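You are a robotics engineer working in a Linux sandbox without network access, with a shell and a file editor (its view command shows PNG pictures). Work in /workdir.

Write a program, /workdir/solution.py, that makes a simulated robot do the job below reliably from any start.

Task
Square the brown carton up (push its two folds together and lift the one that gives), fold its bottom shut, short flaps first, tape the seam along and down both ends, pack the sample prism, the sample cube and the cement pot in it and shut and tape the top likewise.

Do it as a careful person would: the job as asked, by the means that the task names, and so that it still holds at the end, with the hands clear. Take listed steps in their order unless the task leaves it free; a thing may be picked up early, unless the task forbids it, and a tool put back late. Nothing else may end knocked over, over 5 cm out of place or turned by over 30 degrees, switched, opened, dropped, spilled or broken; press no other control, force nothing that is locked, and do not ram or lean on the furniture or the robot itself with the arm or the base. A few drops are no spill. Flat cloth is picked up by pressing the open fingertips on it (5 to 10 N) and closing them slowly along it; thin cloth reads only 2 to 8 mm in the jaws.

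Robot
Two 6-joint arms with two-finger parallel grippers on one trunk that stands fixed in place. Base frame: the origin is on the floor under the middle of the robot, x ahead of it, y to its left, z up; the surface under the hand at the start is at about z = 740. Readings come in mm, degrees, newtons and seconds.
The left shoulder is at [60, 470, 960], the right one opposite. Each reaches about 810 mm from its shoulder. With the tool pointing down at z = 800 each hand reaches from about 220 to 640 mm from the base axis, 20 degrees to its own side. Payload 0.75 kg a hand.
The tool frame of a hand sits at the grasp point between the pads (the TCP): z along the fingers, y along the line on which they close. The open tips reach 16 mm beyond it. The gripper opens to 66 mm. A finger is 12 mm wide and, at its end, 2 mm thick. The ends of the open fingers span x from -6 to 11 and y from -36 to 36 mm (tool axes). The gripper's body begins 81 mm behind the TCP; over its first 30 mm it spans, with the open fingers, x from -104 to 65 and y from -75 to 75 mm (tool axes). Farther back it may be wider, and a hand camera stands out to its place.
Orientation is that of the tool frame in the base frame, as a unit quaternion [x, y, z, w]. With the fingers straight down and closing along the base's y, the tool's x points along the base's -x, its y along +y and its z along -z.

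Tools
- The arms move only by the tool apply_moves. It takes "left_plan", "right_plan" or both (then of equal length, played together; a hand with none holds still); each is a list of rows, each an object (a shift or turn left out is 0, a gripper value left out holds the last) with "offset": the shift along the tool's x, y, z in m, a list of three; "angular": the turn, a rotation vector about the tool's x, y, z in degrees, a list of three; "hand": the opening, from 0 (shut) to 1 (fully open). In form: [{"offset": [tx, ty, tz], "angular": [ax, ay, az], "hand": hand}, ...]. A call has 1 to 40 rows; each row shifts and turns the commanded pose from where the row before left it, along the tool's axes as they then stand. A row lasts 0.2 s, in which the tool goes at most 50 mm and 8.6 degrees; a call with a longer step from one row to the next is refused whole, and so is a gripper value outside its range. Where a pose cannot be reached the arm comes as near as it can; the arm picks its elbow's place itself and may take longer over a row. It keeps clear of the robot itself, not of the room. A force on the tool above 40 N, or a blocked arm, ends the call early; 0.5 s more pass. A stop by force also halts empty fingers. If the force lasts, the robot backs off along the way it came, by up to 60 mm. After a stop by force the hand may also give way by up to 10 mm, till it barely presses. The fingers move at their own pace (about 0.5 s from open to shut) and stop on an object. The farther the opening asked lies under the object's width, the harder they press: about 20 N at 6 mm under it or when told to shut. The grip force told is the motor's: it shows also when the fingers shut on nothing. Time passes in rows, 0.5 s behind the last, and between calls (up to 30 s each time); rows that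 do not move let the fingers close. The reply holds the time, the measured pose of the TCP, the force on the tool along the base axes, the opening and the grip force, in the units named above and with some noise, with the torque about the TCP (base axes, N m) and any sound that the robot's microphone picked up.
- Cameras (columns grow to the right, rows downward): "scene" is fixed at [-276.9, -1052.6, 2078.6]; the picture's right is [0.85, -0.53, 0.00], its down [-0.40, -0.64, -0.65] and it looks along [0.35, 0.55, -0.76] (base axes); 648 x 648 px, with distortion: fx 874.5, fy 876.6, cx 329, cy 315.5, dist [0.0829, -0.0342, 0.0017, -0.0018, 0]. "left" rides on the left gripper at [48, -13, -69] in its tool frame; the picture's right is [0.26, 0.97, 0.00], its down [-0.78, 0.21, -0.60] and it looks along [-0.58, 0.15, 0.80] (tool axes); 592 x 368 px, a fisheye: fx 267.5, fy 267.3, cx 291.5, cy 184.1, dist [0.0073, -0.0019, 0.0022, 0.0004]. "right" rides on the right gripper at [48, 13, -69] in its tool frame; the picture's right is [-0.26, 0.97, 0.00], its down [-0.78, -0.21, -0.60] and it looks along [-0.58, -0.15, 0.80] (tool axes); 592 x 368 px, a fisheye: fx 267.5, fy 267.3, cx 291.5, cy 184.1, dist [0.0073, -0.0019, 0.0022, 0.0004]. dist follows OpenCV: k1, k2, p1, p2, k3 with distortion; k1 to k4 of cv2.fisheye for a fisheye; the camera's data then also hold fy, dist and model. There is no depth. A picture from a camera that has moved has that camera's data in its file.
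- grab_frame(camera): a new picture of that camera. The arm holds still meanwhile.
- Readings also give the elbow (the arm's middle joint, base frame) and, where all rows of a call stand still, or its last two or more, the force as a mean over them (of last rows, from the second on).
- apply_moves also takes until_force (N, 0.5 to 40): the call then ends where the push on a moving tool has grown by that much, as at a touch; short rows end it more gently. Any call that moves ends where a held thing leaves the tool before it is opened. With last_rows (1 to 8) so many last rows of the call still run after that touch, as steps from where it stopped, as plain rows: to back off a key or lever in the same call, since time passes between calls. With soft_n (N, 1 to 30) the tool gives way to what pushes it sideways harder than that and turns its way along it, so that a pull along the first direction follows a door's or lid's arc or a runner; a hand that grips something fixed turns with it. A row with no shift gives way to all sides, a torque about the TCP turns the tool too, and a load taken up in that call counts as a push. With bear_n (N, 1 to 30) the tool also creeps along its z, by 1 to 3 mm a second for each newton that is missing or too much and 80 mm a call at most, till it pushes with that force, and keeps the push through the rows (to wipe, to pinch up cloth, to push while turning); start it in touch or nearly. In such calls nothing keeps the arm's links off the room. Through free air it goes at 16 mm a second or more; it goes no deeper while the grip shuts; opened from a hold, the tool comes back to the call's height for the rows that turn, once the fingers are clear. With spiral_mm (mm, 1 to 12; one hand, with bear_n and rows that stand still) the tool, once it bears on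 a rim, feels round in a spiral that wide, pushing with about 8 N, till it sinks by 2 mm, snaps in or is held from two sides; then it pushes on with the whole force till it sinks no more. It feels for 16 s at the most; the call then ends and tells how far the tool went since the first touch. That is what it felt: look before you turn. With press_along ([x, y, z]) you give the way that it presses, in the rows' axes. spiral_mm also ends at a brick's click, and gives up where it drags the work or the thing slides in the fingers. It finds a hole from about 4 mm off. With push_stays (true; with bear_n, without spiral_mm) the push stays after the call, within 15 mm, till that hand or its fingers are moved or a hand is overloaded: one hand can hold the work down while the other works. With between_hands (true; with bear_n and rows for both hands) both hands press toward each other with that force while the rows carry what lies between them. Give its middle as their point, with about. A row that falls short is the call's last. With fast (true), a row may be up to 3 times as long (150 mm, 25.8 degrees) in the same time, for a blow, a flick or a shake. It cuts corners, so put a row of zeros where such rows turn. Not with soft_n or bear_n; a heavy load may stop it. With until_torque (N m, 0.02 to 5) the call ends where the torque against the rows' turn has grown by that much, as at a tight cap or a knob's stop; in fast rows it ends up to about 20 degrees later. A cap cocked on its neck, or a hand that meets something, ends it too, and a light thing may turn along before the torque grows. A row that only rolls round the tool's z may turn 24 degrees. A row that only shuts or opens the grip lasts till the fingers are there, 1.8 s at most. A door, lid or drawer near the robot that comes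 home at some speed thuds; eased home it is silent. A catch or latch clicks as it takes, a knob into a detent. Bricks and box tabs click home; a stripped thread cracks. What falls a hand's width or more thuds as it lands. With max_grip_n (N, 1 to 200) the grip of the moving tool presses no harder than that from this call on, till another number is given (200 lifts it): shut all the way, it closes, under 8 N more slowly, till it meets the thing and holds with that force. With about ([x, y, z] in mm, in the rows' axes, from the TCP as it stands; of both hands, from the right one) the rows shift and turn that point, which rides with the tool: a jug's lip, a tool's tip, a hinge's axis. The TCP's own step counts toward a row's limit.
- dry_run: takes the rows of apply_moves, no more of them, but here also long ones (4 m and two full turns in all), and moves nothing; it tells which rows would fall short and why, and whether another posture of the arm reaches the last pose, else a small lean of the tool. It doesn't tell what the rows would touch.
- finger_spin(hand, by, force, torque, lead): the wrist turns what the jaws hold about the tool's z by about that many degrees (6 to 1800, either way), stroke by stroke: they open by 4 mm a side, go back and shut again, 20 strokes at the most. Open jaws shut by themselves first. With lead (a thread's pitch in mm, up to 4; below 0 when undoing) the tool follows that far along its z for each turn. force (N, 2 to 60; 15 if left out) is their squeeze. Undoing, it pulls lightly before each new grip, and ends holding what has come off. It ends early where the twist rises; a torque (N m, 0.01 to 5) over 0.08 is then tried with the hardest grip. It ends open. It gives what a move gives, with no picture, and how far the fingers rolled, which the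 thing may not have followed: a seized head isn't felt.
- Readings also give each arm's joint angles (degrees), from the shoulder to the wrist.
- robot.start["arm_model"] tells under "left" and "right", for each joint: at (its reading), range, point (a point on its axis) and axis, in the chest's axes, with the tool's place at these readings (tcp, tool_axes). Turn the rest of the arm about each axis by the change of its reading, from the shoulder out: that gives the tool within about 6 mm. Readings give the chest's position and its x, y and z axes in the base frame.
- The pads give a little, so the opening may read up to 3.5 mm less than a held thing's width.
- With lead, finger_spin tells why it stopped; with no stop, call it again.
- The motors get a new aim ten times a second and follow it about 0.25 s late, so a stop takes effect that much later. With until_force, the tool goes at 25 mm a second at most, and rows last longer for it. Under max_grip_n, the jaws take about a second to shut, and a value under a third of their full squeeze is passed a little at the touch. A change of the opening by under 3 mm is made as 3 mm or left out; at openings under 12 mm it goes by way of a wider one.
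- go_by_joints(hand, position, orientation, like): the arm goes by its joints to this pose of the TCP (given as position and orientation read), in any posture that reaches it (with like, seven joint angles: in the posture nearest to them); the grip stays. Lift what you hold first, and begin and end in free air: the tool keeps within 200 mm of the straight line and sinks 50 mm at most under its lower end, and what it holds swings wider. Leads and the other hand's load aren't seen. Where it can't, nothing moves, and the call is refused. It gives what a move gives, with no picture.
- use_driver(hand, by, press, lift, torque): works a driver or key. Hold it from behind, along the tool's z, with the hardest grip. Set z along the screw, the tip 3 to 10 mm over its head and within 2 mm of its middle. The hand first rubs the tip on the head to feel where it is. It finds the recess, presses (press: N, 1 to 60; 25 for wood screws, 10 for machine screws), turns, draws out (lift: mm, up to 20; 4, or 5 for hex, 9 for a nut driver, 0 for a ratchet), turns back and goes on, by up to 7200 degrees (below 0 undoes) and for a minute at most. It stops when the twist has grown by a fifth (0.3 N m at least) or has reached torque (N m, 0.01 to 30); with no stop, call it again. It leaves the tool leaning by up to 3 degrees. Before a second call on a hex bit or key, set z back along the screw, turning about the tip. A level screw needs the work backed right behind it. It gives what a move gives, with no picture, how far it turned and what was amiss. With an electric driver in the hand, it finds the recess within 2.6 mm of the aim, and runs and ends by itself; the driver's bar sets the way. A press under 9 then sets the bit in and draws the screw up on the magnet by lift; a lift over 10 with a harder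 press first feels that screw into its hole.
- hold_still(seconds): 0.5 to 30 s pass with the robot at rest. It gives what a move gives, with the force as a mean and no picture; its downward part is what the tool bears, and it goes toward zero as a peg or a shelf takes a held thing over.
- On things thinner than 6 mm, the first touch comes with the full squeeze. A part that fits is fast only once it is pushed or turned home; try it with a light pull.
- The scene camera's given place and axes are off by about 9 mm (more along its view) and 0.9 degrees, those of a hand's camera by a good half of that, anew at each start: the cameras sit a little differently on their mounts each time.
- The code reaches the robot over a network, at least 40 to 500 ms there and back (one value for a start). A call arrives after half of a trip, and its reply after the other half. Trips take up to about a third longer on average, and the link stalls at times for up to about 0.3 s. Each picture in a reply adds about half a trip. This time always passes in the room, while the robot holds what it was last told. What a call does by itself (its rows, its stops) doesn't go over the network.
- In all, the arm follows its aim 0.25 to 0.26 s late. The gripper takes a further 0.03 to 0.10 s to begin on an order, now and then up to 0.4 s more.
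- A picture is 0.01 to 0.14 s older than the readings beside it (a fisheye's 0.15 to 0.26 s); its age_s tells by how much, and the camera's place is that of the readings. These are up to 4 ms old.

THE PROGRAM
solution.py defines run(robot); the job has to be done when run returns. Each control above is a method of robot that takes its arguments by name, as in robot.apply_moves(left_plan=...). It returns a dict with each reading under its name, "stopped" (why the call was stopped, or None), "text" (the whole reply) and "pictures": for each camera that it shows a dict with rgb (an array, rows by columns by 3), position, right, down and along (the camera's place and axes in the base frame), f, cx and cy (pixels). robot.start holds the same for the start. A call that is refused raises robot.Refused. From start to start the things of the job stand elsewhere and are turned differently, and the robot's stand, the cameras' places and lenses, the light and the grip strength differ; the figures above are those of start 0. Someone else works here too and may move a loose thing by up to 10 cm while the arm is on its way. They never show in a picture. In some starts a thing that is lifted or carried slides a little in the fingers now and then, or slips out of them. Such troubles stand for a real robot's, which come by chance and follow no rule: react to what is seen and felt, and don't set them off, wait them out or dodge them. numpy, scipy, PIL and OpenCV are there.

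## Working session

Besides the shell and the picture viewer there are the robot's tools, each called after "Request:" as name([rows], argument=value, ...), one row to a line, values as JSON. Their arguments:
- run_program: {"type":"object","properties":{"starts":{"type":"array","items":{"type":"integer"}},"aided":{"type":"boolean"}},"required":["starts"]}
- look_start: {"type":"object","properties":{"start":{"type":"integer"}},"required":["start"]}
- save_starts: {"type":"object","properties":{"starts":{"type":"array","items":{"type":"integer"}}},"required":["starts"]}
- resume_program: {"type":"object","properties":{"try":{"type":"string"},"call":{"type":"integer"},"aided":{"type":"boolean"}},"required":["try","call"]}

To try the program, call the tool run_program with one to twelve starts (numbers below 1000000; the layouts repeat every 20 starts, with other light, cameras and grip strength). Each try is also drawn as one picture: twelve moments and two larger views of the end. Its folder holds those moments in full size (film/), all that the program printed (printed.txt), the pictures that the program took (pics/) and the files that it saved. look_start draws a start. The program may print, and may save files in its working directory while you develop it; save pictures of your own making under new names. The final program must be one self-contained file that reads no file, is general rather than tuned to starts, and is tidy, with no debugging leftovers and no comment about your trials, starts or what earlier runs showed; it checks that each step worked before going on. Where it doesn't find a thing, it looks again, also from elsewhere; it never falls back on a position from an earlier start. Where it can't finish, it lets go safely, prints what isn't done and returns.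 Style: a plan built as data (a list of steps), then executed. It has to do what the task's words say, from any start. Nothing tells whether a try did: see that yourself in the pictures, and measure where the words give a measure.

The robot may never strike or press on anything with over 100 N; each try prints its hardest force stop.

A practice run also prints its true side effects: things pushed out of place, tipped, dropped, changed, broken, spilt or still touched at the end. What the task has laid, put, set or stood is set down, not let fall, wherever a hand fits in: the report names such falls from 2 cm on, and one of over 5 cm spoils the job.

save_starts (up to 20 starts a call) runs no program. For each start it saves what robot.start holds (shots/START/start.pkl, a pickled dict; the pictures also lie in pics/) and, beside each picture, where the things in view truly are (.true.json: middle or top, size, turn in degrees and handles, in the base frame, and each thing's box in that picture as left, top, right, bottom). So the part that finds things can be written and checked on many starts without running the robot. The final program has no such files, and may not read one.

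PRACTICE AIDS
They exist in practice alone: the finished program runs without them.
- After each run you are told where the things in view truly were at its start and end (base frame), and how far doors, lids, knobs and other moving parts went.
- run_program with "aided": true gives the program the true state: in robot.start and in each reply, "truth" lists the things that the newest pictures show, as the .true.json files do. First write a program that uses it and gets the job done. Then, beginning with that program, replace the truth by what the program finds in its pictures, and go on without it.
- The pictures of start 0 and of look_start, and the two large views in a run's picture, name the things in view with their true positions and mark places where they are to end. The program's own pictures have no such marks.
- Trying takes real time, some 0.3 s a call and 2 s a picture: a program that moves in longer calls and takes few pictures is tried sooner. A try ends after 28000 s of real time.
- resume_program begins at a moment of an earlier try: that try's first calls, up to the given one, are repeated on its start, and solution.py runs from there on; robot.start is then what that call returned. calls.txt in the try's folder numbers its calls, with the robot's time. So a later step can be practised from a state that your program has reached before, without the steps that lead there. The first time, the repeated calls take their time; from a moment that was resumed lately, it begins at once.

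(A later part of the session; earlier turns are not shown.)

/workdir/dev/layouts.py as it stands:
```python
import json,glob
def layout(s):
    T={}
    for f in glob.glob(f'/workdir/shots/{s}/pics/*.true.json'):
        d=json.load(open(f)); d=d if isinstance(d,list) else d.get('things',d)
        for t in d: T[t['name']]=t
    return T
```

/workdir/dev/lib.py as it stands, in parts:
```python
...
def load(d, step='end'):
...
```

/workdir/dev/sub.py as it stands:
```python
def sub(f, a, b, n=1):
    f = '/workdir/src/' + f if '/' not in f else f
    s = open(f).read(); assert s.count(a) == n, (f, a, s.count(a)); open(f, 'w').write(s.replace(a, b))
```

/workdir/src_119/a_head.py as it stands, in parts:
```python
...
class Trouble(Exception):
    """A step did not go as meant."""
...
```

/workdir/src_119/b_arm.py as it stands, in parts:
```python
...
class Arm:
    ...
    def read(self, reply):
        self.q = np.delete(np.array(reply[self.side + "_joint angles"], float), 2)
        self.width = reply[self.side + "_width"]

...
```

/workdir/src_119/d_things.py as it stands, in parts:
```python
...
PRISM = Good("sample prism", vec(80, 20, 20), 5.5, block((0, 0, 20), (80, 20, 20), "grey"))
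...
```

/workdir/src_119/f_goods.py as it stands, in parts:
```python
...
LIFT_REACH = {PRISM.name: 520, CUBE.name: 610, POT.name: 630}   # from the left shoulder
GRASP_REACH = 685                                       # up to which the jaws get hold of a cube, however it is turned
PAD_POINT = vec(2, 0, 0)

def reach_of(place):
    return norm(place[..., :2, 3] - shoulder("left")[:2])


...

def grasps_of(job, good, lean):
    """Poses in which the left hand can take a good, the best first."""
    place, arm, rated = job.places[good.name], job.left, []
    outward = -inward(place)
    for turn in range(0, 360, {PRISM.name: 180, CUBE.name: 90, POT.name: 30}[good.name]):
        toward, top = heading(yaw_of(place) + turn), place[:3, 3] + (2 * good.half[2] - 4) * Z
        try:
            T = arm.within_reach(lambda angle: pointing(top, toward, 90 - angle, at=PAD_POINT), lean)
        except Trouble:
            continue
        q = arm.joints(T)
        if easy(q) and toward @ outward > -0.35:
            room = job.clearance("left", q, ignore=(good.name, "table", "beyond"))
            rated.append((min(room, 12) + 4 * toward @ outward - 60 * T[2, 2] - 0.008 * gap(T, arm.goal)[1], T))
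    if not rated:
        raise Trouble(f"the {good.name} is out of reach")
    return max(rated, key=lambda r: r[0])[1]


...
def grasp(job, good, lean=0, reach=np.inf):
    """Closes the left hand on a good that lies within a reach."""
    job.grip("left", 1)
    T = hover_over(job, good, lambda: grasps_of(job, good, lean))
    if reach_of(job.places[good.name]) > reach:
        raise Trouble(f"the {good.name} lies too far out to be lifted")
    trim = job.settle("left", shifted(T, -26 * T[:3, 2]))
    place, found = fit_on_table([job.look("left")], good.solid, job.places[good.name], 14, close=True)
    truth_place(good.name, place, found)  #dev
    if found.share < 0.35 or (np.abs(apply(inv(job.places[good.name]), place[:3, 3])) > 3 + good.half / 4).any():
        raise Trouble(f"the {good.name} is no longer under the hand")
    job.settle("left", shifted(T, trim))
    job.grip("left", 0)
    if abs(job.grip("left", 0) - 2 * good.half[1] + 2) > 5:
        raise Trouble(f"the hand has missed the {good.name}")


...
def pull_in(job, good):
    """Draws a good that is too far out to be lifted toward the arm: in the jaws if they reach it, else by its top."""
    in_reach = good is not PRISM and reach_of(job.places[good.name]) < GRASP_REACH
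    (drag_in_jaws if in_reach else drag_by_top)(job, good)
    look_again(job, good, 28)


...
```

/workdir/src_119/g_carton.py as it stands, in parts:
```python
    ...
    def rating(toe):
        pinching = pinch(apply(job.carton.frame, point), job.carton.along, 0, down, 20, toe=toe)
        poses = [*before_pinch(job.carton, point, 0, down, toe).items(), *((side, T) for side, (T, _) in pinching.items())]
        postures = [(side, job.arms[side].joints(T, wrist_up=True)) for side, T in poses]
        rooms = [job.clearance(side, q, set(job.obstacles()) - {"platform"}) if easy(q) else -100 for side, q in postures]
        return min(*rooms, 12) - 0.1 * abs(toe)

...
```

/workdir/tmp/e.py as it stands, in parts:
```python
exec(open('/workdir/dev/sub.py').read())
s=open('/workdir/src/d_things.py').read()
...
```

View /workdir/runs/119_start79/film.png

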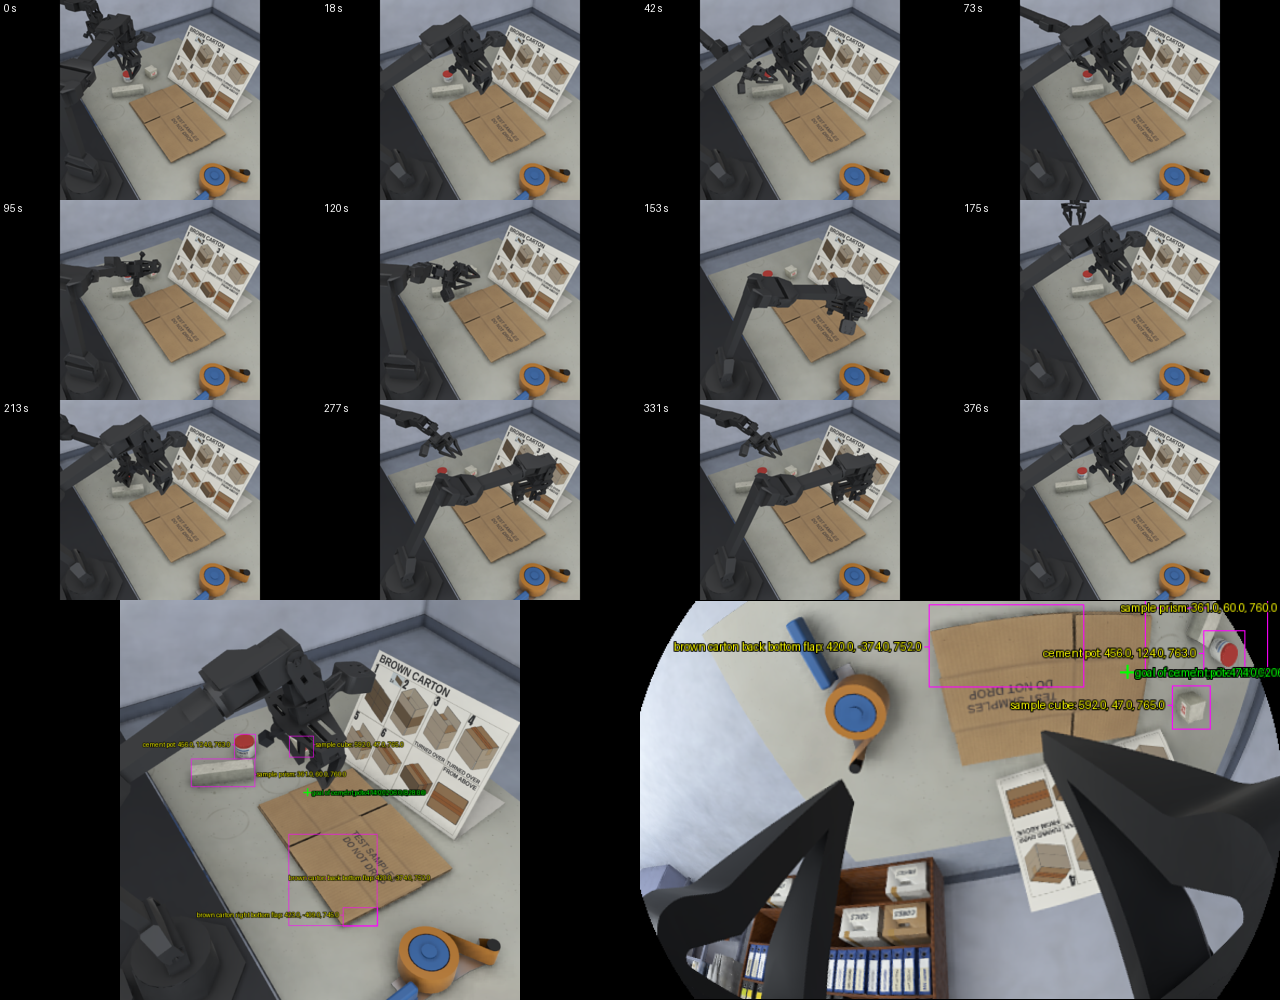

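```bash
cd /workdir && wc -l dev/fake.py dev/fake_more.py dev/layouts.py dev/dry.py dev/lib.py && cat dev/fake.py dev/fake_more.py | cut -c1-220
```

```text
  59 dev/fake.py
  21 dev/fake_more.py
   7 dev/layouts.py
  35 dev/dry.py
  34 dev/lib.py
 156 total
"""Kinematic dry run on the true layouts: python3 dev/fake.py LAYOUTS [from step] [-v]"""
import sys
exec(open('/workdir/dev/lib.py').read()); exec(open('/workdir/dev/layouts.py').read())
VERBOSE[0] = '-v' in sys.argv
KNOWN = pickle.load(open('/workdir/dev/known.pkl', 'rb'))
class Dry(Job):
    worst = {}
    def call(self, control, **a):
        self.n += 1
        for s, arm in self.arms.items():
            for r in a.get(s + '_plan', []):
                if norm(vec(*r['offset'])) > .05 or norm(vec(*r['angular'])) > 8.6: print('   LONG ROW', self.step, r)
                if 'hand' in r: arm.width = max(66 * r['hand'], self.thick.get(s, 0) if r['hand'] == 0 else 0)
            arm.q = arm.aim.copy()
        if any(p in a for p in ('right_plan',)) and self.step.startswith('tape'): self.heard += ['rip', 'snap']
        return dict(stopped=None)
    def play(self, paths, openings=None, **o):
        for s, path in paths.items():
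            q = np.array([p[0] for p in path]); c, r = self.arms[s].balls(q)
            d = {'platform': (box_distance(*PLATFORM, c) - r).min(), 'table': (box_distance(*TABLE_TOP, c[:, -13:-5]) - r[-13:-5]).min(), 'margin': joint_margin(q).min(), 'stretch': 604 - max(self.arms[s].stretch(self.ar
            for g in GOODS:
                if g.name in self.places and self.step not in ('make room',) and 'pack' not in self.step: d['goods'] = min(d.get('goods', 99), (box_distance(*g.solid.bounds(self.places[g.name]), c) - r).min())
            o_ = SIDES[s == 'left']; qo = np.array([paths[o_][min(i, len(paths[o_]) - 1)][0] for i in range(len(path))]) if o_ in paths else np.tile(self.arms[o_].aim, (len(q), 1))
            c2, r2 = self.arms[o_].balls(qo); d['other'] = (norm(c[:, :, None] - c2[:, None]) - r[:, None] - r2).min()
            for k, v in d.items():
                if v < {'margin': 4, 'stretch': 4}.get(k, 3): self.worst[self.step, s[0], k] = round(min(v, self.worst.get((self.step, s[0], k), 99)), 1)
        Job.play(self, paths, openings, **o)
    def look(self, camera): return None
    def measure_carton(self, *h, guesses=None): pass
    def find_goods(self, goods): pass
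    def find_gun(self): self.gun = self.gun_home
def look_again(job, good, reach=0): job.thick['left'] = 2 * good.half[1] - 2; return 0
def truth_hold(*a): pass
exec(open('/workdir/dev/fake_more.py').read())
def dry(s):
    T = layout(s); job = Dry(NoRobot); job.n = 0; job.thick = {}; job.worst = {}
    for a in job.arms.values(): a.q = HOME.copy(); a.let_be()
    P = lambda t: level(*t[0][:2], TABLE, t[1]); k = KNOWN[s]
    job.carton = Carton(P(k['brown carton'])); job.gun = job.gun_home = P(k['blue tape gun']); job.edges = k.get('edges', (230, 330))
    job.places = {g.name: P(k[g.name]) for g in GOODS}
    far = apply(job.carton.base, grid((-120, 290), (142,), (0,)))[:, 0].max()
    job.unknown = {"beyond": (pose((far + 300, -250, 870)), vec(300, 350, 140))}
    acts = []
    for f in ('pull_in',):
        if not hasattr(globals()[f], 'orig'):
            def wrapf(f=f, o=globals()[f]):
                def w(job, good, *a): o(job, good, *a); job.acts.append(f"{f[:4]} {good.name.split()[1]} {np.round(job.places[good.name][:2, 3]).astype(int)}")
                w.orig = o; return w
            globals()[f] = wrapf()
    job.acts = acts
    for step in PLAN[2:]:
        job.step = step.name
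        try: step.action(job, *step.arguments)
        except Trouble as t:
            print(s, 'TROUBLE in', step.name, t); 
            if VERBOSE[0]: traceback.print_exc()
            break
    print(s, job.n, 'calls', *acts * ('-a' in sys.argv), {' '.join(k): float(v) for k, v in job.worst.items()})
for s in (range(20) if sys.argv[1] == 'all' else map(int, sys.argv[1].split(','))): dry(s)
class _F: share = 1; count = 99
def fit_on_table(views, solid, guess, reach=0): return guess, _F
def truth_gun(*a): pass
def truth_place(*a): pass
_take_gun = take_gun
def take_gun(job): job.thick['right'] = 19; _take_gun(job)
PLAN = [s._replace(action=take_gun) if s.action is _take_gun else s for s in PLAN]
def measure_gun(job, *c): pass
def truth_roller(job, w):
    c, r = job.right.balls(job.right.aim); c2, r2 = job.left.balls(job.left.aim); G = job.right.tool() @ job.holds['right'][1]
    log(w, 'pitch', round(atand(G[2, 0], -G[:3, 0] @ job.carton.along)), 'room', (norm(c[:, None] - c2) - r[:, None] - r2).min(), job.right.aim)
follow_gun = measure_gun
Carton.shows_raised = lambda *a: False
class _V:
    def sees(self, p): return np.ones(len(p), bool)
    def project(self, p): return p[:, :2]
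    def sample(self, name, uv): return np.full(len(uv), 1.0 * (name == 'red'))
Dry.look = lambda self, *a, **k: _V()
def tape_seen(*a): pass
Dry.measure_carton = lambda self, *h, **k: [_V()] * 3
Dry.feel = lambda self, side, T, push=NONE: (self.move(**{side: (T, push)}), 0)[1]
```

```bash
cd /workdir && cat src/b_arm.py
```

```text
# ---------------------------------------------------------------------------------------- arms

SIDES = ("left", "right")
SIGN = {"left": -1, "right": 1}
UPPER_ARM, UPPER_BEND, FOREARM, HAND = 305.9, 11.25, 300.0, 199.7
REACH = 594.0                                           # of the wrist, from the shoulder
LIMITS = np.array([[-175, 175], [-104, 70], [2, 178], [-175, 175], [-105, 126], [-175, 175]], float)
HOME = vec(0, -20, 90, 0, 100, 0)
STIFFNESS = np.radians([60, 240, 200, 60, 125, 22])     # N m a degree
SAG = vec(0, 0.18, 0.11, 0.68, 0.26, 2.0)               # degrees a N m of the arm's own weight
FRICTION = vec(0.12, 0.12, 0.15, 0.13, 0.14, 0.18)      # degrees
LOADED_FRICTION = vec(0, 0.097, 0.056, 0, 0.25, 0)      # degrees a N m
# Spread of an arm's errors: six joint zeros, its stand's pose, its camera's pose.
ERROR_SPREAD = vec(2, 2, 2, 5, 2, 2, 4, 4, 4, 0.5, 0.5, 0.5, 6, 4, 6, 0.5, 0.5, 0.5)
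FINGERTIP = vec(2.5, 0, 16)
# Balls (x, y, z, radius) that cover a finger, from its pad outward, and the rest of the hand.
FINGER_BALLS = np.array([(3, 2, 12, 7), (4, 5, 1, 9), (7, 9, -12, 12), (10, 14, -29, 16), (12, 22, -52, 21),
                         (-7, 8, -27, 13), (-12, 13, -50, 19)], float)
HAND_BALLS = np.array([(0, 52, -102, 25), (0, -52, -102, 25), (0, 0, -108, 32), (-80, 0, -102, 28),
                       (-45, 0, -125, 26), (48, 0, -88, 24), (0, 0, -152, 38), (0, 0, -200, 38)], float)
PLATFORM_FRONT, PLATFORM_TOP = 172.0, 848.0             # of the slab that the arms stand on
PLATFORM = (pose((PLATFORM_FRONT - 290, 0, PLATFORM_TOP - 130)), vec(300, 640, 140))
TABLE_TOP = (pose((500, 0, TABLE - 200)), vec(1000, 1500, 200))


def shoulder(side):
    return vec(60, -470 * SIGN[side], 960)


def chain(side, q):
    """Tool pose, elbow, wrist and joint axes for joint angles (one set or rows of them)."""
    s = SIGN[side]
    waist = spin(2, s * q[..., 0])
    fore = waist @ spin(1, q[..., 1] + q[..., 2])
    rolled = fore @ spin(2, s * q[..., 3])
    tool = rolled @ spin(1, q[..., 4]) @ spin(2, s * q[..., 5])
    elbow = shoulder(side) + UPPER_ARM * (waist @ spin(1, q[..., 1] + UPPER_BEND))[..., 2]
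    wrist = elbow + FOREARM * fore[..., 2]
    axes = [s * waist[..., 2], waist[..., 1], waist[..., 1], s * fore[..., 2], rolled[..., 1], s * tool[..., 2]]
    return pose(wrist + HAND * tool[..., 2], tool), elbow, wrist, np.stack(axes, -2)


def forward(side, q):
    return chain(side, q)[0]


def inverse(side, T, wrist_up):
    """Joint angles for tool poses, with the wrist bent down or up; NaN where out of reach."""
    s, k = SIGN[side], -1 if wrist_up else 1
    w = T[..., :3, 3] - HAND * T[..., :3, 2] - shoulder(side)
    d = np.where((norm(w) > 60) & (norm(w) < UPPER_ARM + FOREARM - 1), norm(w), np.nan)
    waist, line = atand(w[..., 1], w[..., 0]), atand(norm(w[..., :2]), w[..., 2])
    upper = line - np.degrees(np.arccos((UPPER_ARM ** 2 + d * d - FOREARM ** 2) / (2 * UPPER_ARM * d)))
    fore = line + np.degrees(np.arccos((FOREARM ** 2 + d * d - UPPER_ARM ** 2) / (2 * FOREARM * d)))
    M = np.swapaxes(spin(2, waist) @ spin(1, fore), -1, -2) @ T[..., :3, :3]
    return np.stack([s * waist, upper - UPPER_BEND, fore - upper + UPPER_BEND,
                     s * atand(k * M[..., 1, 2], k * M[..., 0, 2]),
                     k * np.degrees(np.arccos(np.clip(M[..., 2, 2], -1, 1))),
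                     s * atand(k * M[..., 2, 1], -k * M[..., 2, 0])], -1)


def joint_margin(q):
    return np.nan_to_num(np.minimum(q - LIMITS[:, 0], LIMITS[:, 1] - q), nan=-1).min(-1)


def easy(q):
    """Whether postures are clear of the joints' ends and of the straight wrist."""
    return (joint_margin(q) > 3) & (np.abs(q[..., 4]) > 15)


def pointing(place, toward, down, roll=0, at=FINGERTIP):
    """The tool pose that points along a heading, dips by `down` and has its point `at` on `place`."""
    z = unit(toward) * cosd(down) - Z * sind(down)
    y = unit(np.cross(Z, toward))
    R = np.column_stack([np.cross(y, z), y, z]) @ spin(2, roll)
    return pose(place - R @ at, R)


class Arm:
    """One arm: its measured errors, how it sags and yields, and what it was last told."""

    def __init__(self, side, reply):
        self.side = side
        self.set_errors(np.zeros(18))
        self.read(reply)
        self.contact = FINGERTIP                        # where pushes act, in the tool frame
        self.load = (0.0, NONE)                         # a held thing's weight and centre
        self.cargo = np.zeros((0, 4))                   # balls that cover a held thing
        self.let_be()

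    def set_errors(self, errors):
        self.errors = errors
        self.stand = pose(shoulder(self.side)) @ small(errors[6:12]) @ pose(-shoulder(self.side))
        s = SIGN[self.side]
        along = unit((-0.577, -0.1535 * s, 0.802))
        down = unit(np.cross(along, (-0.257 * s, 0.966, 0)))
        self.mount = small(errors[12:]) @ pose((48, 12.7 * s, -70), np.column_stack([np.cross(down, along), down, along]))

    def read(self, reply):
        self.q = np.delete(np.array(reply[self.side + "_joint angles"], float), 2)
        self.width = reply[self.side + "_width"]

    def let_be(self):
        """Takes the joints as they stand for the aim."""
        self.aim, self.push, self.way = self.q.copy(), NONE, np.zeros(6)
        self.sent = self.unrubbed = self.aim + self.lead(self.aim, NONE, self.way)

    def tool(self, q=None):
        """The true tool pose at joint readings (the present ones if none are given)."""
        return self.stand @ forward(self.side, (self.q if q is None else q) + self.errors[:6])

    @property
    def goal(self):
        return self.tool(self.aim)

    @property
    def tip(self):
        return apply(self.tool(), self.contact)

    def joints(self, T, wrist_up=False):
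        return inverse(self.side, inv(self.stand) @ T, wrist_up) - self.errors[:6]

    def nearest_joints(self, T, near):
        both = near + wrap(np.array([self.joints(T, up) for up in (False, True)]) - near)
        q = both[np.argmin(np.abs(both - near).sum(1))]
        if joint_margin(q) < 0.5 or np.abs(q - near).max() > 35:
            raise Trouble(f"the {self.side} arm cannot reach {np.round(T[:3, 3])}")
        return q

    def stretch(self, T):
        return norm(T[:3, 3] - HAND * T[:3, 2] - apply(self.stand, shoulder(self.side)))

    def within_reach(self, pose_at, lean=0):
        """pose_at(angle) for the least angle, from `lean` on, that brings the wrist within reach."""
        for angle in np.arange(lean, lean + 60, 0.5):
            if self.stretch(pose_at(angle)) < REACH:
                return pose_at(angle)
        raise Trouble(f"the {self.side} arm cannot reach that far")

    def lead(self, q, push, way):
        """How far the command must lie beyond joint angles q to hold them and to push as asked."""
        T, elbow, wrist, axes = chain(self.side, q)
        pivots = np.array([shoulder(self.side)] * 2 + [elbow] + [wrist] * 3)

        def lever(point):
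            return np.cross(axes, point - pivots) / 1000

        weight = -7.55 * lever(apply(T, (-10, 0, -112)))[:, 2] - 7.36 * lever((elbow + wrist) / 2)[:, 2] * (np.arange(6) < 3)
        torque = lever(apply(T, self.contact)) @ push + lever(apply(T, self.load[1]))[:, 2] * self.load[0]
        return torque / STIFFNESS - weight * SAG + 0.85 * way * (FRICTION + LOADED_FRICTION * np.abs(weight - torque))

    def set_aim(self, q, push=NONE):
        unrubbed = q + self.lead(q, push, 0)
        self.way = np.clip(self.way + np.clip((unrubbed - self.unrubbed) / 0.3, -0.7, 0.7), -1, 1)
        self.aim, self.push, self.unrubbed, self.sent = q, push, unrubbed, q + self.lead(q, push, self.way)

    def row(self, q, push, opening):
        """Advances the aim and gives the row of apply_moves that does so."""
        before = forward(self.side, self.sent)
        self.set_aim(q, push)
        step = inv(before) @ forward(self.side, self.sent)
        row = {"offset": (step[:3, 3] / 1000).tolist(), "angular": rotvec(step).tolist()}
        return row if opening is None else dict(row, hand=float(opening))

    def compliance(self, direction):
        """Millimetres that the contact point yields for each newton along a direction."""
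        give = self.lead(self.aim, direction, 0) - self.lead(self.aim, NONE, 0)
        return (apply(self.tool(self.aim + give), self.contact) - apply(self.goal, self.contact)) @ direction

    def finger_balls(self):
        half = FINGER_BALLS + (0, self.width / 2, 0, 0)
        return np.vstack([half, half * (1, -1, 1, 1)])

    def balls(self, q, cargo=True):
        """Centres and radii of balls that cover fingers, hand, held thing and forearm at joints q."""
        local = np.vstack([self.finger_balls()] + [self.cargo] * cargo + [HAND_BALLS])
        T, elbow, wrist, _ = chain(self.side, q + self.errors[:6])
        forearm = np.stack([wrist + t * (elbow - wrist) for t in (0.2, 0.4, 0.6, 0.8, 1)], -2)
        centres = np.concatenate([apply(T, local[:, :3]), forearm], -2)
        return apply(self.stand, centres), np.r_[local[:, 3], [36] * 5]

    def bulk(self, cargo):
        """Balls (x, y, z, radius) that cover the whole arm as it stands, the fingers first."""
        _, elbow, wrist, _ = chain(self.side, self.q + self.errors[:6])
        centres = np.vstack([np.linspace(shoulder(self.side), elbow, 7), np.linspace(elbow, wrist, 7)[1:3]])
        upper = np.column_stack([apply(self.stand, centres), (65, 60, 55, 55, 55, 65, 65, 55, 45)])
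        return np.vstack([np.column_stack(self.balls(self.q, cargo)), upper])


class Rig:
    """Moves both arms, takes pictures and keeps free travel clear of the known things."""

    def __init__(self, robot):
        self.robot = robot
        self.arms = {side: Arm(side, robot.start) for side in SIDES}
        self.scene_shift = np.eye(4)
        self.gains = {}
        self.heard = []
        self.margin = 45.0                              # the room that travel keeps; less once the arms' errors are known

    def obstacles(self):
        """Boxes to keep clear of, by name: each a pose and half sizes."""
        return {"platform": PLATFORM, "table": TABLE_TOP}

    def call(self, control, **arguments):
        try:
            reply = getattr(self.robot, control)(**arguments)
        except self.robot.Refused as refusal:
            log('refused', control, refusal)  #dev
            raise Refusal(f"{control} was refused: {refusal}") from refusal
        record(self, control, reply)  #dev
        if "left_width" in reply:
            for arm in self.arms.values():
                arm.read(reply)
        self.heard += str(reply.get("heard") or "").replace(",", " ").split()
        return reply

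    def play(self, paths, openings=None, **options):
        """Runs rows of (joint angles, push) for one arm or both."""
        count = max(map(len, paths.values()))
        for first in range(0, count, 40):
            plans = {side + "_plan": [self.arms[side].row(*path[min(i, len(path) - 1)], (openings or {}).get(side))
                                      for i in range(first, min(count, first + 40))] for side, path in paths.items()}
            try:
                reply = self.call("apply_moves", **plans, **options)
                fault = reply["stopped"] or next((f"{key}: {reply[key]}" for key in reply if "out of reach" in key), None)
            except Trouble as refusal:
                fault = str(refusal)
            if fault:
                for side in paths:
                    self.relax(side)
                self.renew_pushes()
                raise Trouble(fault.split(";")[0])

    def relax(self, side):
        """Commands the arm to stay where it is, so that its command is known again."""
        self.arms[side].let_be()
        try:
            self.swing(side, self.arms[side].aim)
        except Trouble:
            self.arms[side].let_be()

    def command(self, side):
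        """Sends an arm by its joints to its aim."""
        sent = self.arms[side].sent
        T = forward(side, sent)
        return self.call("go_by_joints", hand=side, position=T[:3, 3].tolist(), like=np.insert(sent, 2, 0).tolist(),
                         orientation=Rotation.from_matrix(T[:3, :3]).as_quat().tolist())

    def renew_pushes(self):
        """A stop of one arm also ends the other's push; this brings it back."""
        for side, arm in self.arms.items():
            if arm.push.any():
                log('  renew', side, arm.tip, arm.push, DEV['last'][side + '_force'])  #dev
                with suppress(Trouble):
                    self.command(side)
                log('  renewed', side, arm.tip, DEV['last'][side + '_force'])  #dev

    def swing(self, side, q):
        arm = self.arms[side]
        before = dict(vars(arm))
        arm.set_aim(q)
        try:
            reply = self.command(side)
        except Trouble:
            log('   from', side, np.round(before['aim']), 'to', np.round(q), np.round(arm.goal[:3, 3]))  #dev
            vars(arm).update(before)
            raise
        if reply["stopped"] or np.abs(arm.q - q).max() > 12:
            arm.let_be()
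            self.renew_pushes()
            raise Trouble(reply["stopped"] or f"the {side} arm took another posture")

    def move(self, speed=25, turn=5, rest=1, opening=None, **targets):
        """Straight moves through waypoints, each a pose or (pose, push); speeds are for one row."""
        legs = {side: [w if isinstance(w, tuple) else (w, NONE) for w in (way if isinstance(way, list) else [way])]
                for side, way in targets.items()}
        paths = {side: [(self.arms[side].aim, self.arms[side].push)] for side in legs}
        for k in range(max(map(len, legs.values()))):
            starts = {side: (self.arms[side].tool(path[-1][0]), path[-1][1]) for side, path in paths.items()}
            ends = {side: way[min(k, len(way) - 1)] for side, way in legs.items()}
            rows = 1
            for side in legs:
                distance, angle = gap(starts[side][0], ends[side][0])
                strain = norm(ends[side][1] - starts[side][1])
                rows = max(rows, int(np.ceil(max((distance + strain) / speed, (distance + 7 * strain) / 36, angle / turn))))
            for side, path in paths.items():
                (A, f), (B, g) = starts[side], ends[side]
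                for t in np.arange(1, rows + 1) / rows:
                    path.append((self.arms[side].nearest_joints(blend(A, B, t), path[-1][0]), f + t * (g - f)))
        self.play({side: path[1:] + path[-1:] * rest for side, path in paths.items()}, dict.fromkeys(legs, opening))

    def shift(self, side, *steps, speed=20):
        """Moves a hand by one shift after another."""
        T = self.arms[side].goal
        self.move(speed=speed, **{side: [shifted(T, by) for by in np.cumsum(steps, 0)]})

    def settle(self, side, T, push=NONE, axes=(1, 1, 1)):
        """Brings a hand in free air onto a pose by its readings; gives the trim that this took."""
        trim = NONE
        for _ in range(4):
            self.move(speed=8, rest=2, **{side: (shifted(T, trim), push)})
            miss = (T[:3, 3] - self.arms[side].tool()[:3, 3]) * axes
            if norm(miss) < 0.8 or norm(miss) > 12:
                break
            trim = trim + 0.8 * miss
        return trim

    def feel(self, side, T, push=NONE):
        """Lowers a hand in small steps onto what it should meet at pose T; gives by how much higher it meets it."""
        arm, lags = self.arms[side], []
        for above in range(10, -11, -2):
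            self.move(speed=12, rest=2, **{side: (shifted(T, above * Z), push)})
            lags.append(arm.tool()[2, 3] - arm.goal[2, 3])
            if lags[-1] - min(lags) > 3:
                break
        log('  feel', side, np.round(lags, 1), arm.tool()[2, 3] - T[2, 3])  #dev
        return arm.tool()[2, 3] - T[2, 3]

    def grip(self, side, opening, force=200):
        arm = self.arms[side]
        self.play({side: [(arm.aim, arm.push)] * (6 if force < 200 else 3)}, {side: opening}, max_grip_n=force)
        return arm.width

    def rooms(self, side, q, ignore=()):
        """The distances of the arm at joints q (rows of them) from the other arm and from each obstacle."""
        centres, radii = self.arms[side].balls(q)
        other = self.arms[SIDES[side == "left"]]
        there, sizes = other.balls(other.q)
        rooms = [(norm(centres[..., None, :] - there) - sizes).min(-1) - 10]
        rooms += [box_distance(*box, centres) for name, box in self.obstacles().items() if name not in ignore]
        return np.nan_to_num(np.stack(rooms, -1) - radii[:, None], nan=-1e3).min(-2)

    def clearance(self, side, q, ignore=()):
        return self.rooms(side, q, ignore).min(-1)

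    def route(self, side, q):
        """Joint waypoints to q that keep clear of everything, the plainest first."""
        start = self.arms[side].aim
        need = np.minimum(self.margin, self.rooms(side, np.array([start, q])).min(0) - 3)

        def raised(p, by):
            return np.maximum(p - (0, by, 0, 0, 0, 0), LIMITS[:, 0] + 5)

        lifts = (15, 30, 45)
        options = [[]] + [[raised(p, by)] for by in lifts for p in (start, q)]
        options += [[raised(start, by), raised(q, by)] for by in lifts]
        options += [[raised(start, a), HOME, raised(q, b)] for a in (0, 30) for b in (0, 30)]
        rated = []
        for vias in options:
            stops = [start] + vias + [q]
            rooms = self.rooms(side, np.vstack([np.linspace(a, b, 30) for a, b in zip(stops, stops[1:])])).min(0)
            if (rooms >= need).all():
                yield stops[1:]
            rated.append(((rooms - np.minimum(0, need - 12)).min(), stops[1:]))
        room, stops = max(rated, key=lambda r: r[0])
        if room > 0:
            yield stops

    def travel(self, side, goal, wrist_up=False):
        """Takes an arm through free air to joint angles or to a tool pose."""
        arm = self.arms[side]
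        q = arm.joints(goal, wrist_up) if goal.ndim == 2 else goal
        if joint_margin(q) < 0.5:
            raise Trouble(f"the {side} arm cannot reach {np.round(goal[:3, 3]) if goal.ndim == 2 else 'that posture'}")
        fault = Trouble(f"no free way for the {side} arm")
        for attempt in range(3):
            stops = next(itertools.islice(self.route(side, q), attempt, None), None)
            if stops is None:
                break
            try:
                for stop in stops:
                    (self.carry if len(arm.cargo) else self.stride)(side, stop)
                return
            except Trouble as trouble:
                fault = trouble
                if len(arm.cargo):
                    break
        raise fault

    def stride(self, side, q, longest=1.0):
        """Goes straight to joint angles in swings; a swing that is refused is made in shorter ones, or in rows."""
        arm = self.arms[side]
        length = (np.abs(q - arm.aim) / vec(50, 40, 40, 100, 70, 180)).max() + 1e-6
        parts = int(np.ceil(length / longest))
        for stop in np.linspace(arm.aim, q, parts + 1)[1:]:
            try:
                self.swing(side, stop)
            except Refusal:
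                if length / parts > 0.3:
                    self.stride(side, stop, 0.51 * length / parts)
                elif easy(np.linspace(arm.aim, stop, 5)).all():
                    self.carry(side, stop)
                else:
                    raise

    def carry(self, side, q):
        """Like stride, but in slow rows, for a hand that holds something."""
        start = self.arms[side].aim
        poses = forward(side, np.linspace(start, q, 21))
        distance, angle = gap(poses[:-1], poses[1:])
        rows = int(np.ceil(max(distance.max() * 20 / 25, angle.max() * 20 / 5, np.abs(q - start).max() / 8, 1)))
        self.play({side: [(p, NONE) for p in np.linspace(start, q, rows + 1)[1:]] + [(q, NONE)]})

    def go_home(self, *sides):
        for side in sides or SIDES:
            self.travel(side, HOME)

    def look(self, camera, cargo=True):
        """A new picture, with the camera's true pose and the parts of the robot that may hide things."""
        if camera in SIDES:
            self.call("hold_still", seconds=0.5)
        view = View(self.call("grab_frame", camera=camera)["pictures"][camera])
        hiding = [arm.bulk(cargo) for arm in self.arms.values()]
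        if camera in SIDES:
            arm = self.arms[camera]
            view.q, view.T = arm.q, arm.tool() @ arm.mount
            hiding[SIDES.index(camera)] = hiding[SIDES.index(camera)][:2 * len(FINGER_BALLS) + len(arm.cargo) * cargo]
        else:
            view.given, view.T = view.T, view.T @ self.scene_shift
        view.camera, view.hiding = camera, np.vstack(hiding)
        if camera not in self.gains:
            self.gains[camera] = view.table_gains()
        view.gains = self.gains[camera]
        keep_view(self, view)  #dev
        return view

    def viewpoints(self, side, target, places, room=30):
        """Joint angles, and for each its place's number, that put the hand's camera at places, facing a target."""
        arm = self.arms[side]
        along = unit(target - places)
        right = unit(np.cross(along, Z + 0.01 * X))
        R = np.stack([right, np.cross(along, right), along], -1)[:, None] @ spin(2, np.arange(0, 360, 20)) @ spin(0, -14)
        tools = pose(places[:, None], R).reshape(-1, 4, 4) @ inv(arm.mount)
        q = np.vstack([arm.joints(tools, up) for up in (False, True)])
        index = np.tile(np.repeat(np.arange(len(places)), R.shape[1]), 2)
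        fine = easy(q) & (joint_margin(q) > 8) & (q[:, 1] > -62) & (q[:, 2] > 58) & (q[:, 2] < 148)
        q, index = q[fine], index[fine]
        fine = self.clearance(side, q) > room
        return q[fine], index[fine]

    def face(self, side, target, wish):
        """Turns a hand's camera to a target, from the free place nearest to the one wished."""
        places = wish + grid(span(120, 60), span(120, 60), (-30, 0, 40, 90))
        q, index = self.viewpoints(side, target, places)
        cost = norm(places[index] - wish) + np.abs(q - self.arms[side].aim) @ vec(0.3, 0.3, 0.3, 0.5, 0.5, 0.2)
        for k in np.argsort(cost)[:3]:
            try:
                return self.travel(side, q[k])
            except Trouble:
                if len(self.arms[side].cargo):
                    raise
        raise Trouble(f"the {side} hand finds no place to look from")

    def look_at(self, side, target, wish):
        self.face(side, target, wish)
        return self.look(side)
```

```bash
cd /workdir && python3 - <<'E'
exec(open('dev/sub.py').read())
f='src/f_goods.py'
sub(f,'''GRASP_REACH = 685                                       # up to which the jaws get hold of a cube, however it is turned
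''','',1)
sub(f,'''def grasps_of(job, good, lean):
    """Poses in which the left hand can take a good, the best first."""''','''def grasps_of(job, good, lean):
    """The poses in which the left hand can take a good, each with a rating."""''',1)
sub(f,'''    if not rated:
        raise Trouble(f"the {good.name} is out of reach")
''','''    return rated


def best_grasp(job, good, lean):
    rated = grasps_of(job, good, lean)
    if not rated:
        raise Trouble(f"the {good.name} is out of reach")
''',1)
sub(f,'lambda: grasps_of(job, good, lean))','lambda: best_grasp(job, good, lean))',1)
sub(f,'''    in_reach = good is not PRISM and reach_of(job.places[good.name]) < GRASP_REACH
''','''    in_reach = good is not PRISM and any(T[2, 2] < -0.75 for _, T in grasps_of(job, good, 0))
''',1)
E
cat dev/lib.py | cut -c1-200; cat dev/layouts.py | cut -c1-250; python3 -c "
import pickle;K=pickle.load(open('/workdir/dev/known.pkl','rb'));print(K[19])"; grep -n "def sheet_path" -A32 src/g_carton.py
```

```text
"""exec this: the program's names, plus loaders for the views of a try"""
import glob, os, json, pickle
exec(''.join(open(f).read() for f in sorted(glob.glob('/workdir/src/[a-z]_*.py'))) + open('/workdir/dev/patch.py').read())
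def log(*a): print(*[round(float(x), 2) if isinstance(x, (float, np.floating)) else x for x in a]) if VERBOSE[0] else None
VERBOSE = [True]
def folder(t, s=None): return glob.glob(f'/workdir/runs/{int(t):03d}_start{"*" if s is None else s}')[0]
class NoRobot:
    class Refused(Exception): pass
    start = pickle.load(open('/workdir/shots/0/start.pkl', 'rb'))
def load(d, step='end'):
    D = pickle.load(open(d + '/dev.pkl', 'rb')); job = Job(NoRobot)
    restore(job, pickle.loads([s for s in D['states'] if s[0].startswith(step)][-1][2]))
    files = sorted(glob.glob(d + '/pics/*.png'), key=lambda f: int(os.path.basename(f).split('_')[0]))
    files = files[len(files) - len(D['views']):]; views = []
    for e, f in zip(D['views'], files):
        assert e['camera'] in os.path.basename(f), (e['camera'], f)
        v = View.__new__(View); vars(v).update(e); v.tints = {}; v.rgb = cv2.imread(f)[:, :, ::-1].copy(); views.append(v)
    return job, views
def draw(v, solid=None, matches=None, balls=False):
    im = v.rgb[:, :, ::-1].copy()
    if solid is not None:
        for p in outline_in(v, solid, 5).uv: cv2.circle(im, tuple(np.round(p * 4).astype(int)), 3, (0, 255, 0), -1, cv2.LINE_AA, 2)
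    if matches is not None:
        for p in matches.uv: cv2.circle(im, tuple(np.round(p).astype(int)), 1, (0, 0, 255), -1)
    if balls:
        g = grid(range(6, im.shape[1], 8), range(6, im.shape[0], 8)); s = v.sees(v.T[:3, 3] + v.rays(g) * 1500)
        for p in g[~s]: cv2.circle(im, tuple(p.astype(int)), 1, (255, 0, 255), -1)
    cv2.putText(im, f'{v.n} {v.camera[0]}', (4, 16), 0, .5, (0, 255, 255), 1)
    return im
def montage(ims, cols=3, scale=1.0, name='s'):
    ims = [cv2.resize(i, None, fx=scale * min(1, 368 / i.shape[0] if i.shape[0] == 648 else 1), fy=scale * min(1, 368 / i.shape[0] if i.shape[0] == 648 else 1), interpolation=cv2.INTER_AREA) for i in 
    h, w = max(i.shape[0] for i in ims), max(i.shape[1] for i in ims); out = np.zeros((h * -(-len(ims) // cols), w * min(cols, len(ims)), 3), np.uint8)
    for k, i in enumerate(ims): out[k // cols * h:k // cols * h + i.shape[0], k % cols * w:k % cols * w + i.shape[1]] = i if i.ndim == 3 else i[..., None]
    cv2.imwrite(f'/workdir/tmp/{name}.png', out)
import json,glob
def layout(s):
    T={}
    for f in glob.glob(f'/workdir/shots/{s}/pics/*.true.json'):
        d=json.load(open(f)); d=d if isinstance(d,list) else d.get('things',d)
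        for t in d: T[t['name']]=t
    return T
{'sample prism': ([418.0, -19.0, 760.0], 159.0), 'sample cube': ([592.0, 47.0, 765.0], 9.0), 'cement pot': ([469.0, 83.0, 763.0], -14.0), 'blue tape gun': ([426.0, -657.0, 769.0], 5.0), 'brown carton': ([524.0, -207.0, 742.0], -92.0), 'edges': (200.0, 304.0), 'leaflet': ([786.0, -211.0, 873.0], -81.0)}
26:def sheet_path(job):
27-    """Base poses through which the flat carton can slide to its spot, well clear of the gun."""
28-    start, goal = job.carton.base, job.spot("lying")
29-    middle = pose(HALF_WIDE * X)
30-    A, B = start @ middle, goal @ middle
31-    rim = [(u, v, 0) for u in np.linspace(-120, 290, 15) for v in (-142, -70, 0, 70, 142)]
32-    rated = []
33-    for left, early in itertools.product((0, 30, 60), (0, 0.5, 1)):
34-        via = pose(A[:3, 3] + (0.5 + early / 2) * (B[:3, 3] - A[:3, 3]) + left * Y, blend(A, B, 0.5 - early / 2)[:3, :3])
35-        path = [blend(P, Q, t) @ inv(middle) for P, Q in ((A, via), (via, B)) for t in (0.25, 0.5, 0.75, 1)]
36-        room = room_from([GUN.bounds(job.gun)], apply(np.array(path), rim)).min()
37-        rated.append((min(room, 15) - 0.03 * left - early, [start] + path))
38-    return max(rated, key=lambda r: r[0])[1]
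39-
40-
41-def slide_grip(job, side, path, places):
42-    """A hand's poses with the fingertips at one of some places on the flat carton along a path; or None."""
43-    arm, rated = job.arms[side], []
44-    for place, down in itertools.product(places, (88, 75, 62, 52, 43)):
45-        points = apply(np.array(path), [(*place, 10)])[:, 0]
46-        toward = unit((points.mean(0) - shoulder(side)) * (1, 1, 0))
47-        poses = np.array([pointing(point, toward, down) for point in points])
48-        q = arm.joints(poses)
49-        if max(map(arm.stretch, poses)) < REACH and easy(q).all() and points[:, 0].min() > job.edges[0] + 12:
50-            room = job.clearance(side, q, ignore=("carton", "table", "beyond")).min()
51-            rated.append((min(room, 15) + 0.2 * down - 0.03 * np.abs(place - places[0]).sum(), poses))
52-    return max(rated, key=lambda r: r[0], default=(0, None))[1]
53-
54-
55-def plan_slide(job):
56-    """The carton's next place and the hands' poses on the way; one hand alone draws it nearer without turning it."""
57-    path = sheet_path(job)
58-    grips = {side: slide_grip(job, side, path, grid(offsets, (0, -35, 35)))
```

```bash
cd /workdir && grep -n "^class Carton" -A62 src/d_things.py | cut -c1-170; grep -n "^GOODS\|^PRISM\|^CUBE\|^POT" src/d_things.py
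```

```text
37:class Carton(namedtuple("Carton", "base stance shear upper lower", defaults=("lying", FLAT, OPEN, OPEN))):
38-    """The carton: `base` is on the table under its middle or, as it lies, under its lowest wall's."""
39-
40-    @property
41-    def frame(self):
42-        if self.stance == "lying":
43-            return self.base @ pose((HALF_WIDE * cosd(self.shear), 0, BOARD + HALF_WIDE * sind(self.shear)), spin(0, 90))
44-        return self.base @ pose({"bottom up": 141.5, "upright": 58.0}[self.stance] * Z)
45-
46-    @property
47-    def along(self):
48-        return self.base[:3, 0]
49-
50-    @property
51-    def solid(self):
52-        return carton_shape(self.shear, self.upper, self.lower).at(self.frame)
53-
54-    @property
55-    def bounds(self):
56-        return carton_shape(self.shear, self.upper, self.lower).bounds(self.frame)
57-
58-    def varied(self, x):
59-        return self._replace(base=nudged(self.base, x), shear=self.shear + x[3], upper=self.upper + x[4:])
60-
61-    def fitted(self, views, reach):
62-        """The carton as the pictures show it within `reach` of here, and the fit."""
63-        carton = self
64-        for far, turn in ((reach, 30), (18, 6))[reach <= 18:]:
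65-            moves = table_moves(carton.frame, far, far / 9, turn, turn / 4)
66-            carton = carton._replace(base=moves[sweep(views, carton.solid, moves, far / 9)] @ carton.base)
67-        tube = self.shear != FLAT
68-        free = np.r_[1, 1, 1, tube and self.upper[NEAR] != 90 and self.lower[NEAR] != 90, tube & (self.upper != 90)]
69-        found = fit(views, lambda x: carton.varied(x * free).solid, (8, 8, 4, 6, 3, 3, 3, 3), slack=2)
70-        return carton.varied(found.x * free), found
71-
72-    def flap_frame(self, flap, angle):
73-        """On an upper flap's hinge: x along it, z along the flap, y the way in which it folds."""
74-        return self.solid.frames[flap] @ pose(HINGES[flap] * Z, spin(0, -angle))
75-
76-    def shows_open(self, views, gun):
77-        """Whether the pictures show brown where a long flap that is taken for shut would stick out if it were not."""
78-        body = self.solid if gun is None else self.solid + GUN.at(gun)
79-        body.halves += 4
80-        for flap, angle in itertools.product((NEAR, FAR), range(5, 80, 10)):
81-            points, shares = apply(self.flap_frame(flap, angle), grid(span(110, 10), (0,), range(15, 85, 7))), []
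82-            for view in views:
83-                eye = view.T[:3, 3]
84-                uv = view.project(points[view.sees(points) & np.isinf(body.cast(eye, unit(points - eye))[0])])
85-                if len(uv) > 7:
86-                    shares.append(np.mean((view.sample("brown", uv) > 0.075) & (view.sample("light", uv) > 0.15)))
87-            log('   raised?', flap, angle, np.round(shares, 2))  #dev
88-            if shares and min(shares) > 0.8:
89-                return True
90-        return False
91-
92-
93-def find_sheet(views):
94-    """Roughly where the flat carton lies."""
95-    plane = TopView((0, 800), (-700, 400), 6)
96-    brown = plane.votes(views, "brown", TABLE + 5, 0.075)
97-    score, x, y, yaw = plane.peaks(range(-180, 0, 3), lambda yaw: plane.respond(
98-        brown, yaw, 300, lambda u, v: contrast(rectangle(u, v, 205, 142), rectangle(u, v, 235, 172))))[0]
99-    log('sheet score', score)  #dev
107:PRISM = Good("sample prism", vec(80, 20, 20), 5.5, block((0, 0, 20), (80, 20, 20), "grey"))
108:CUBE = Good("sample cube", vec(25, 25, 25), 2.7, block((0, 0, 25), (25, 25, 25), "grey"))
109:POT = Good("cement pot", vec(27, 27, 23), 1.0, drum((0, 0, 43), 26.2, 2.9, "red") + drum((0, 0, 19), 25.5, 19, "", 4))
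110:GOODS = (POT, PRISM, CUBE)
```

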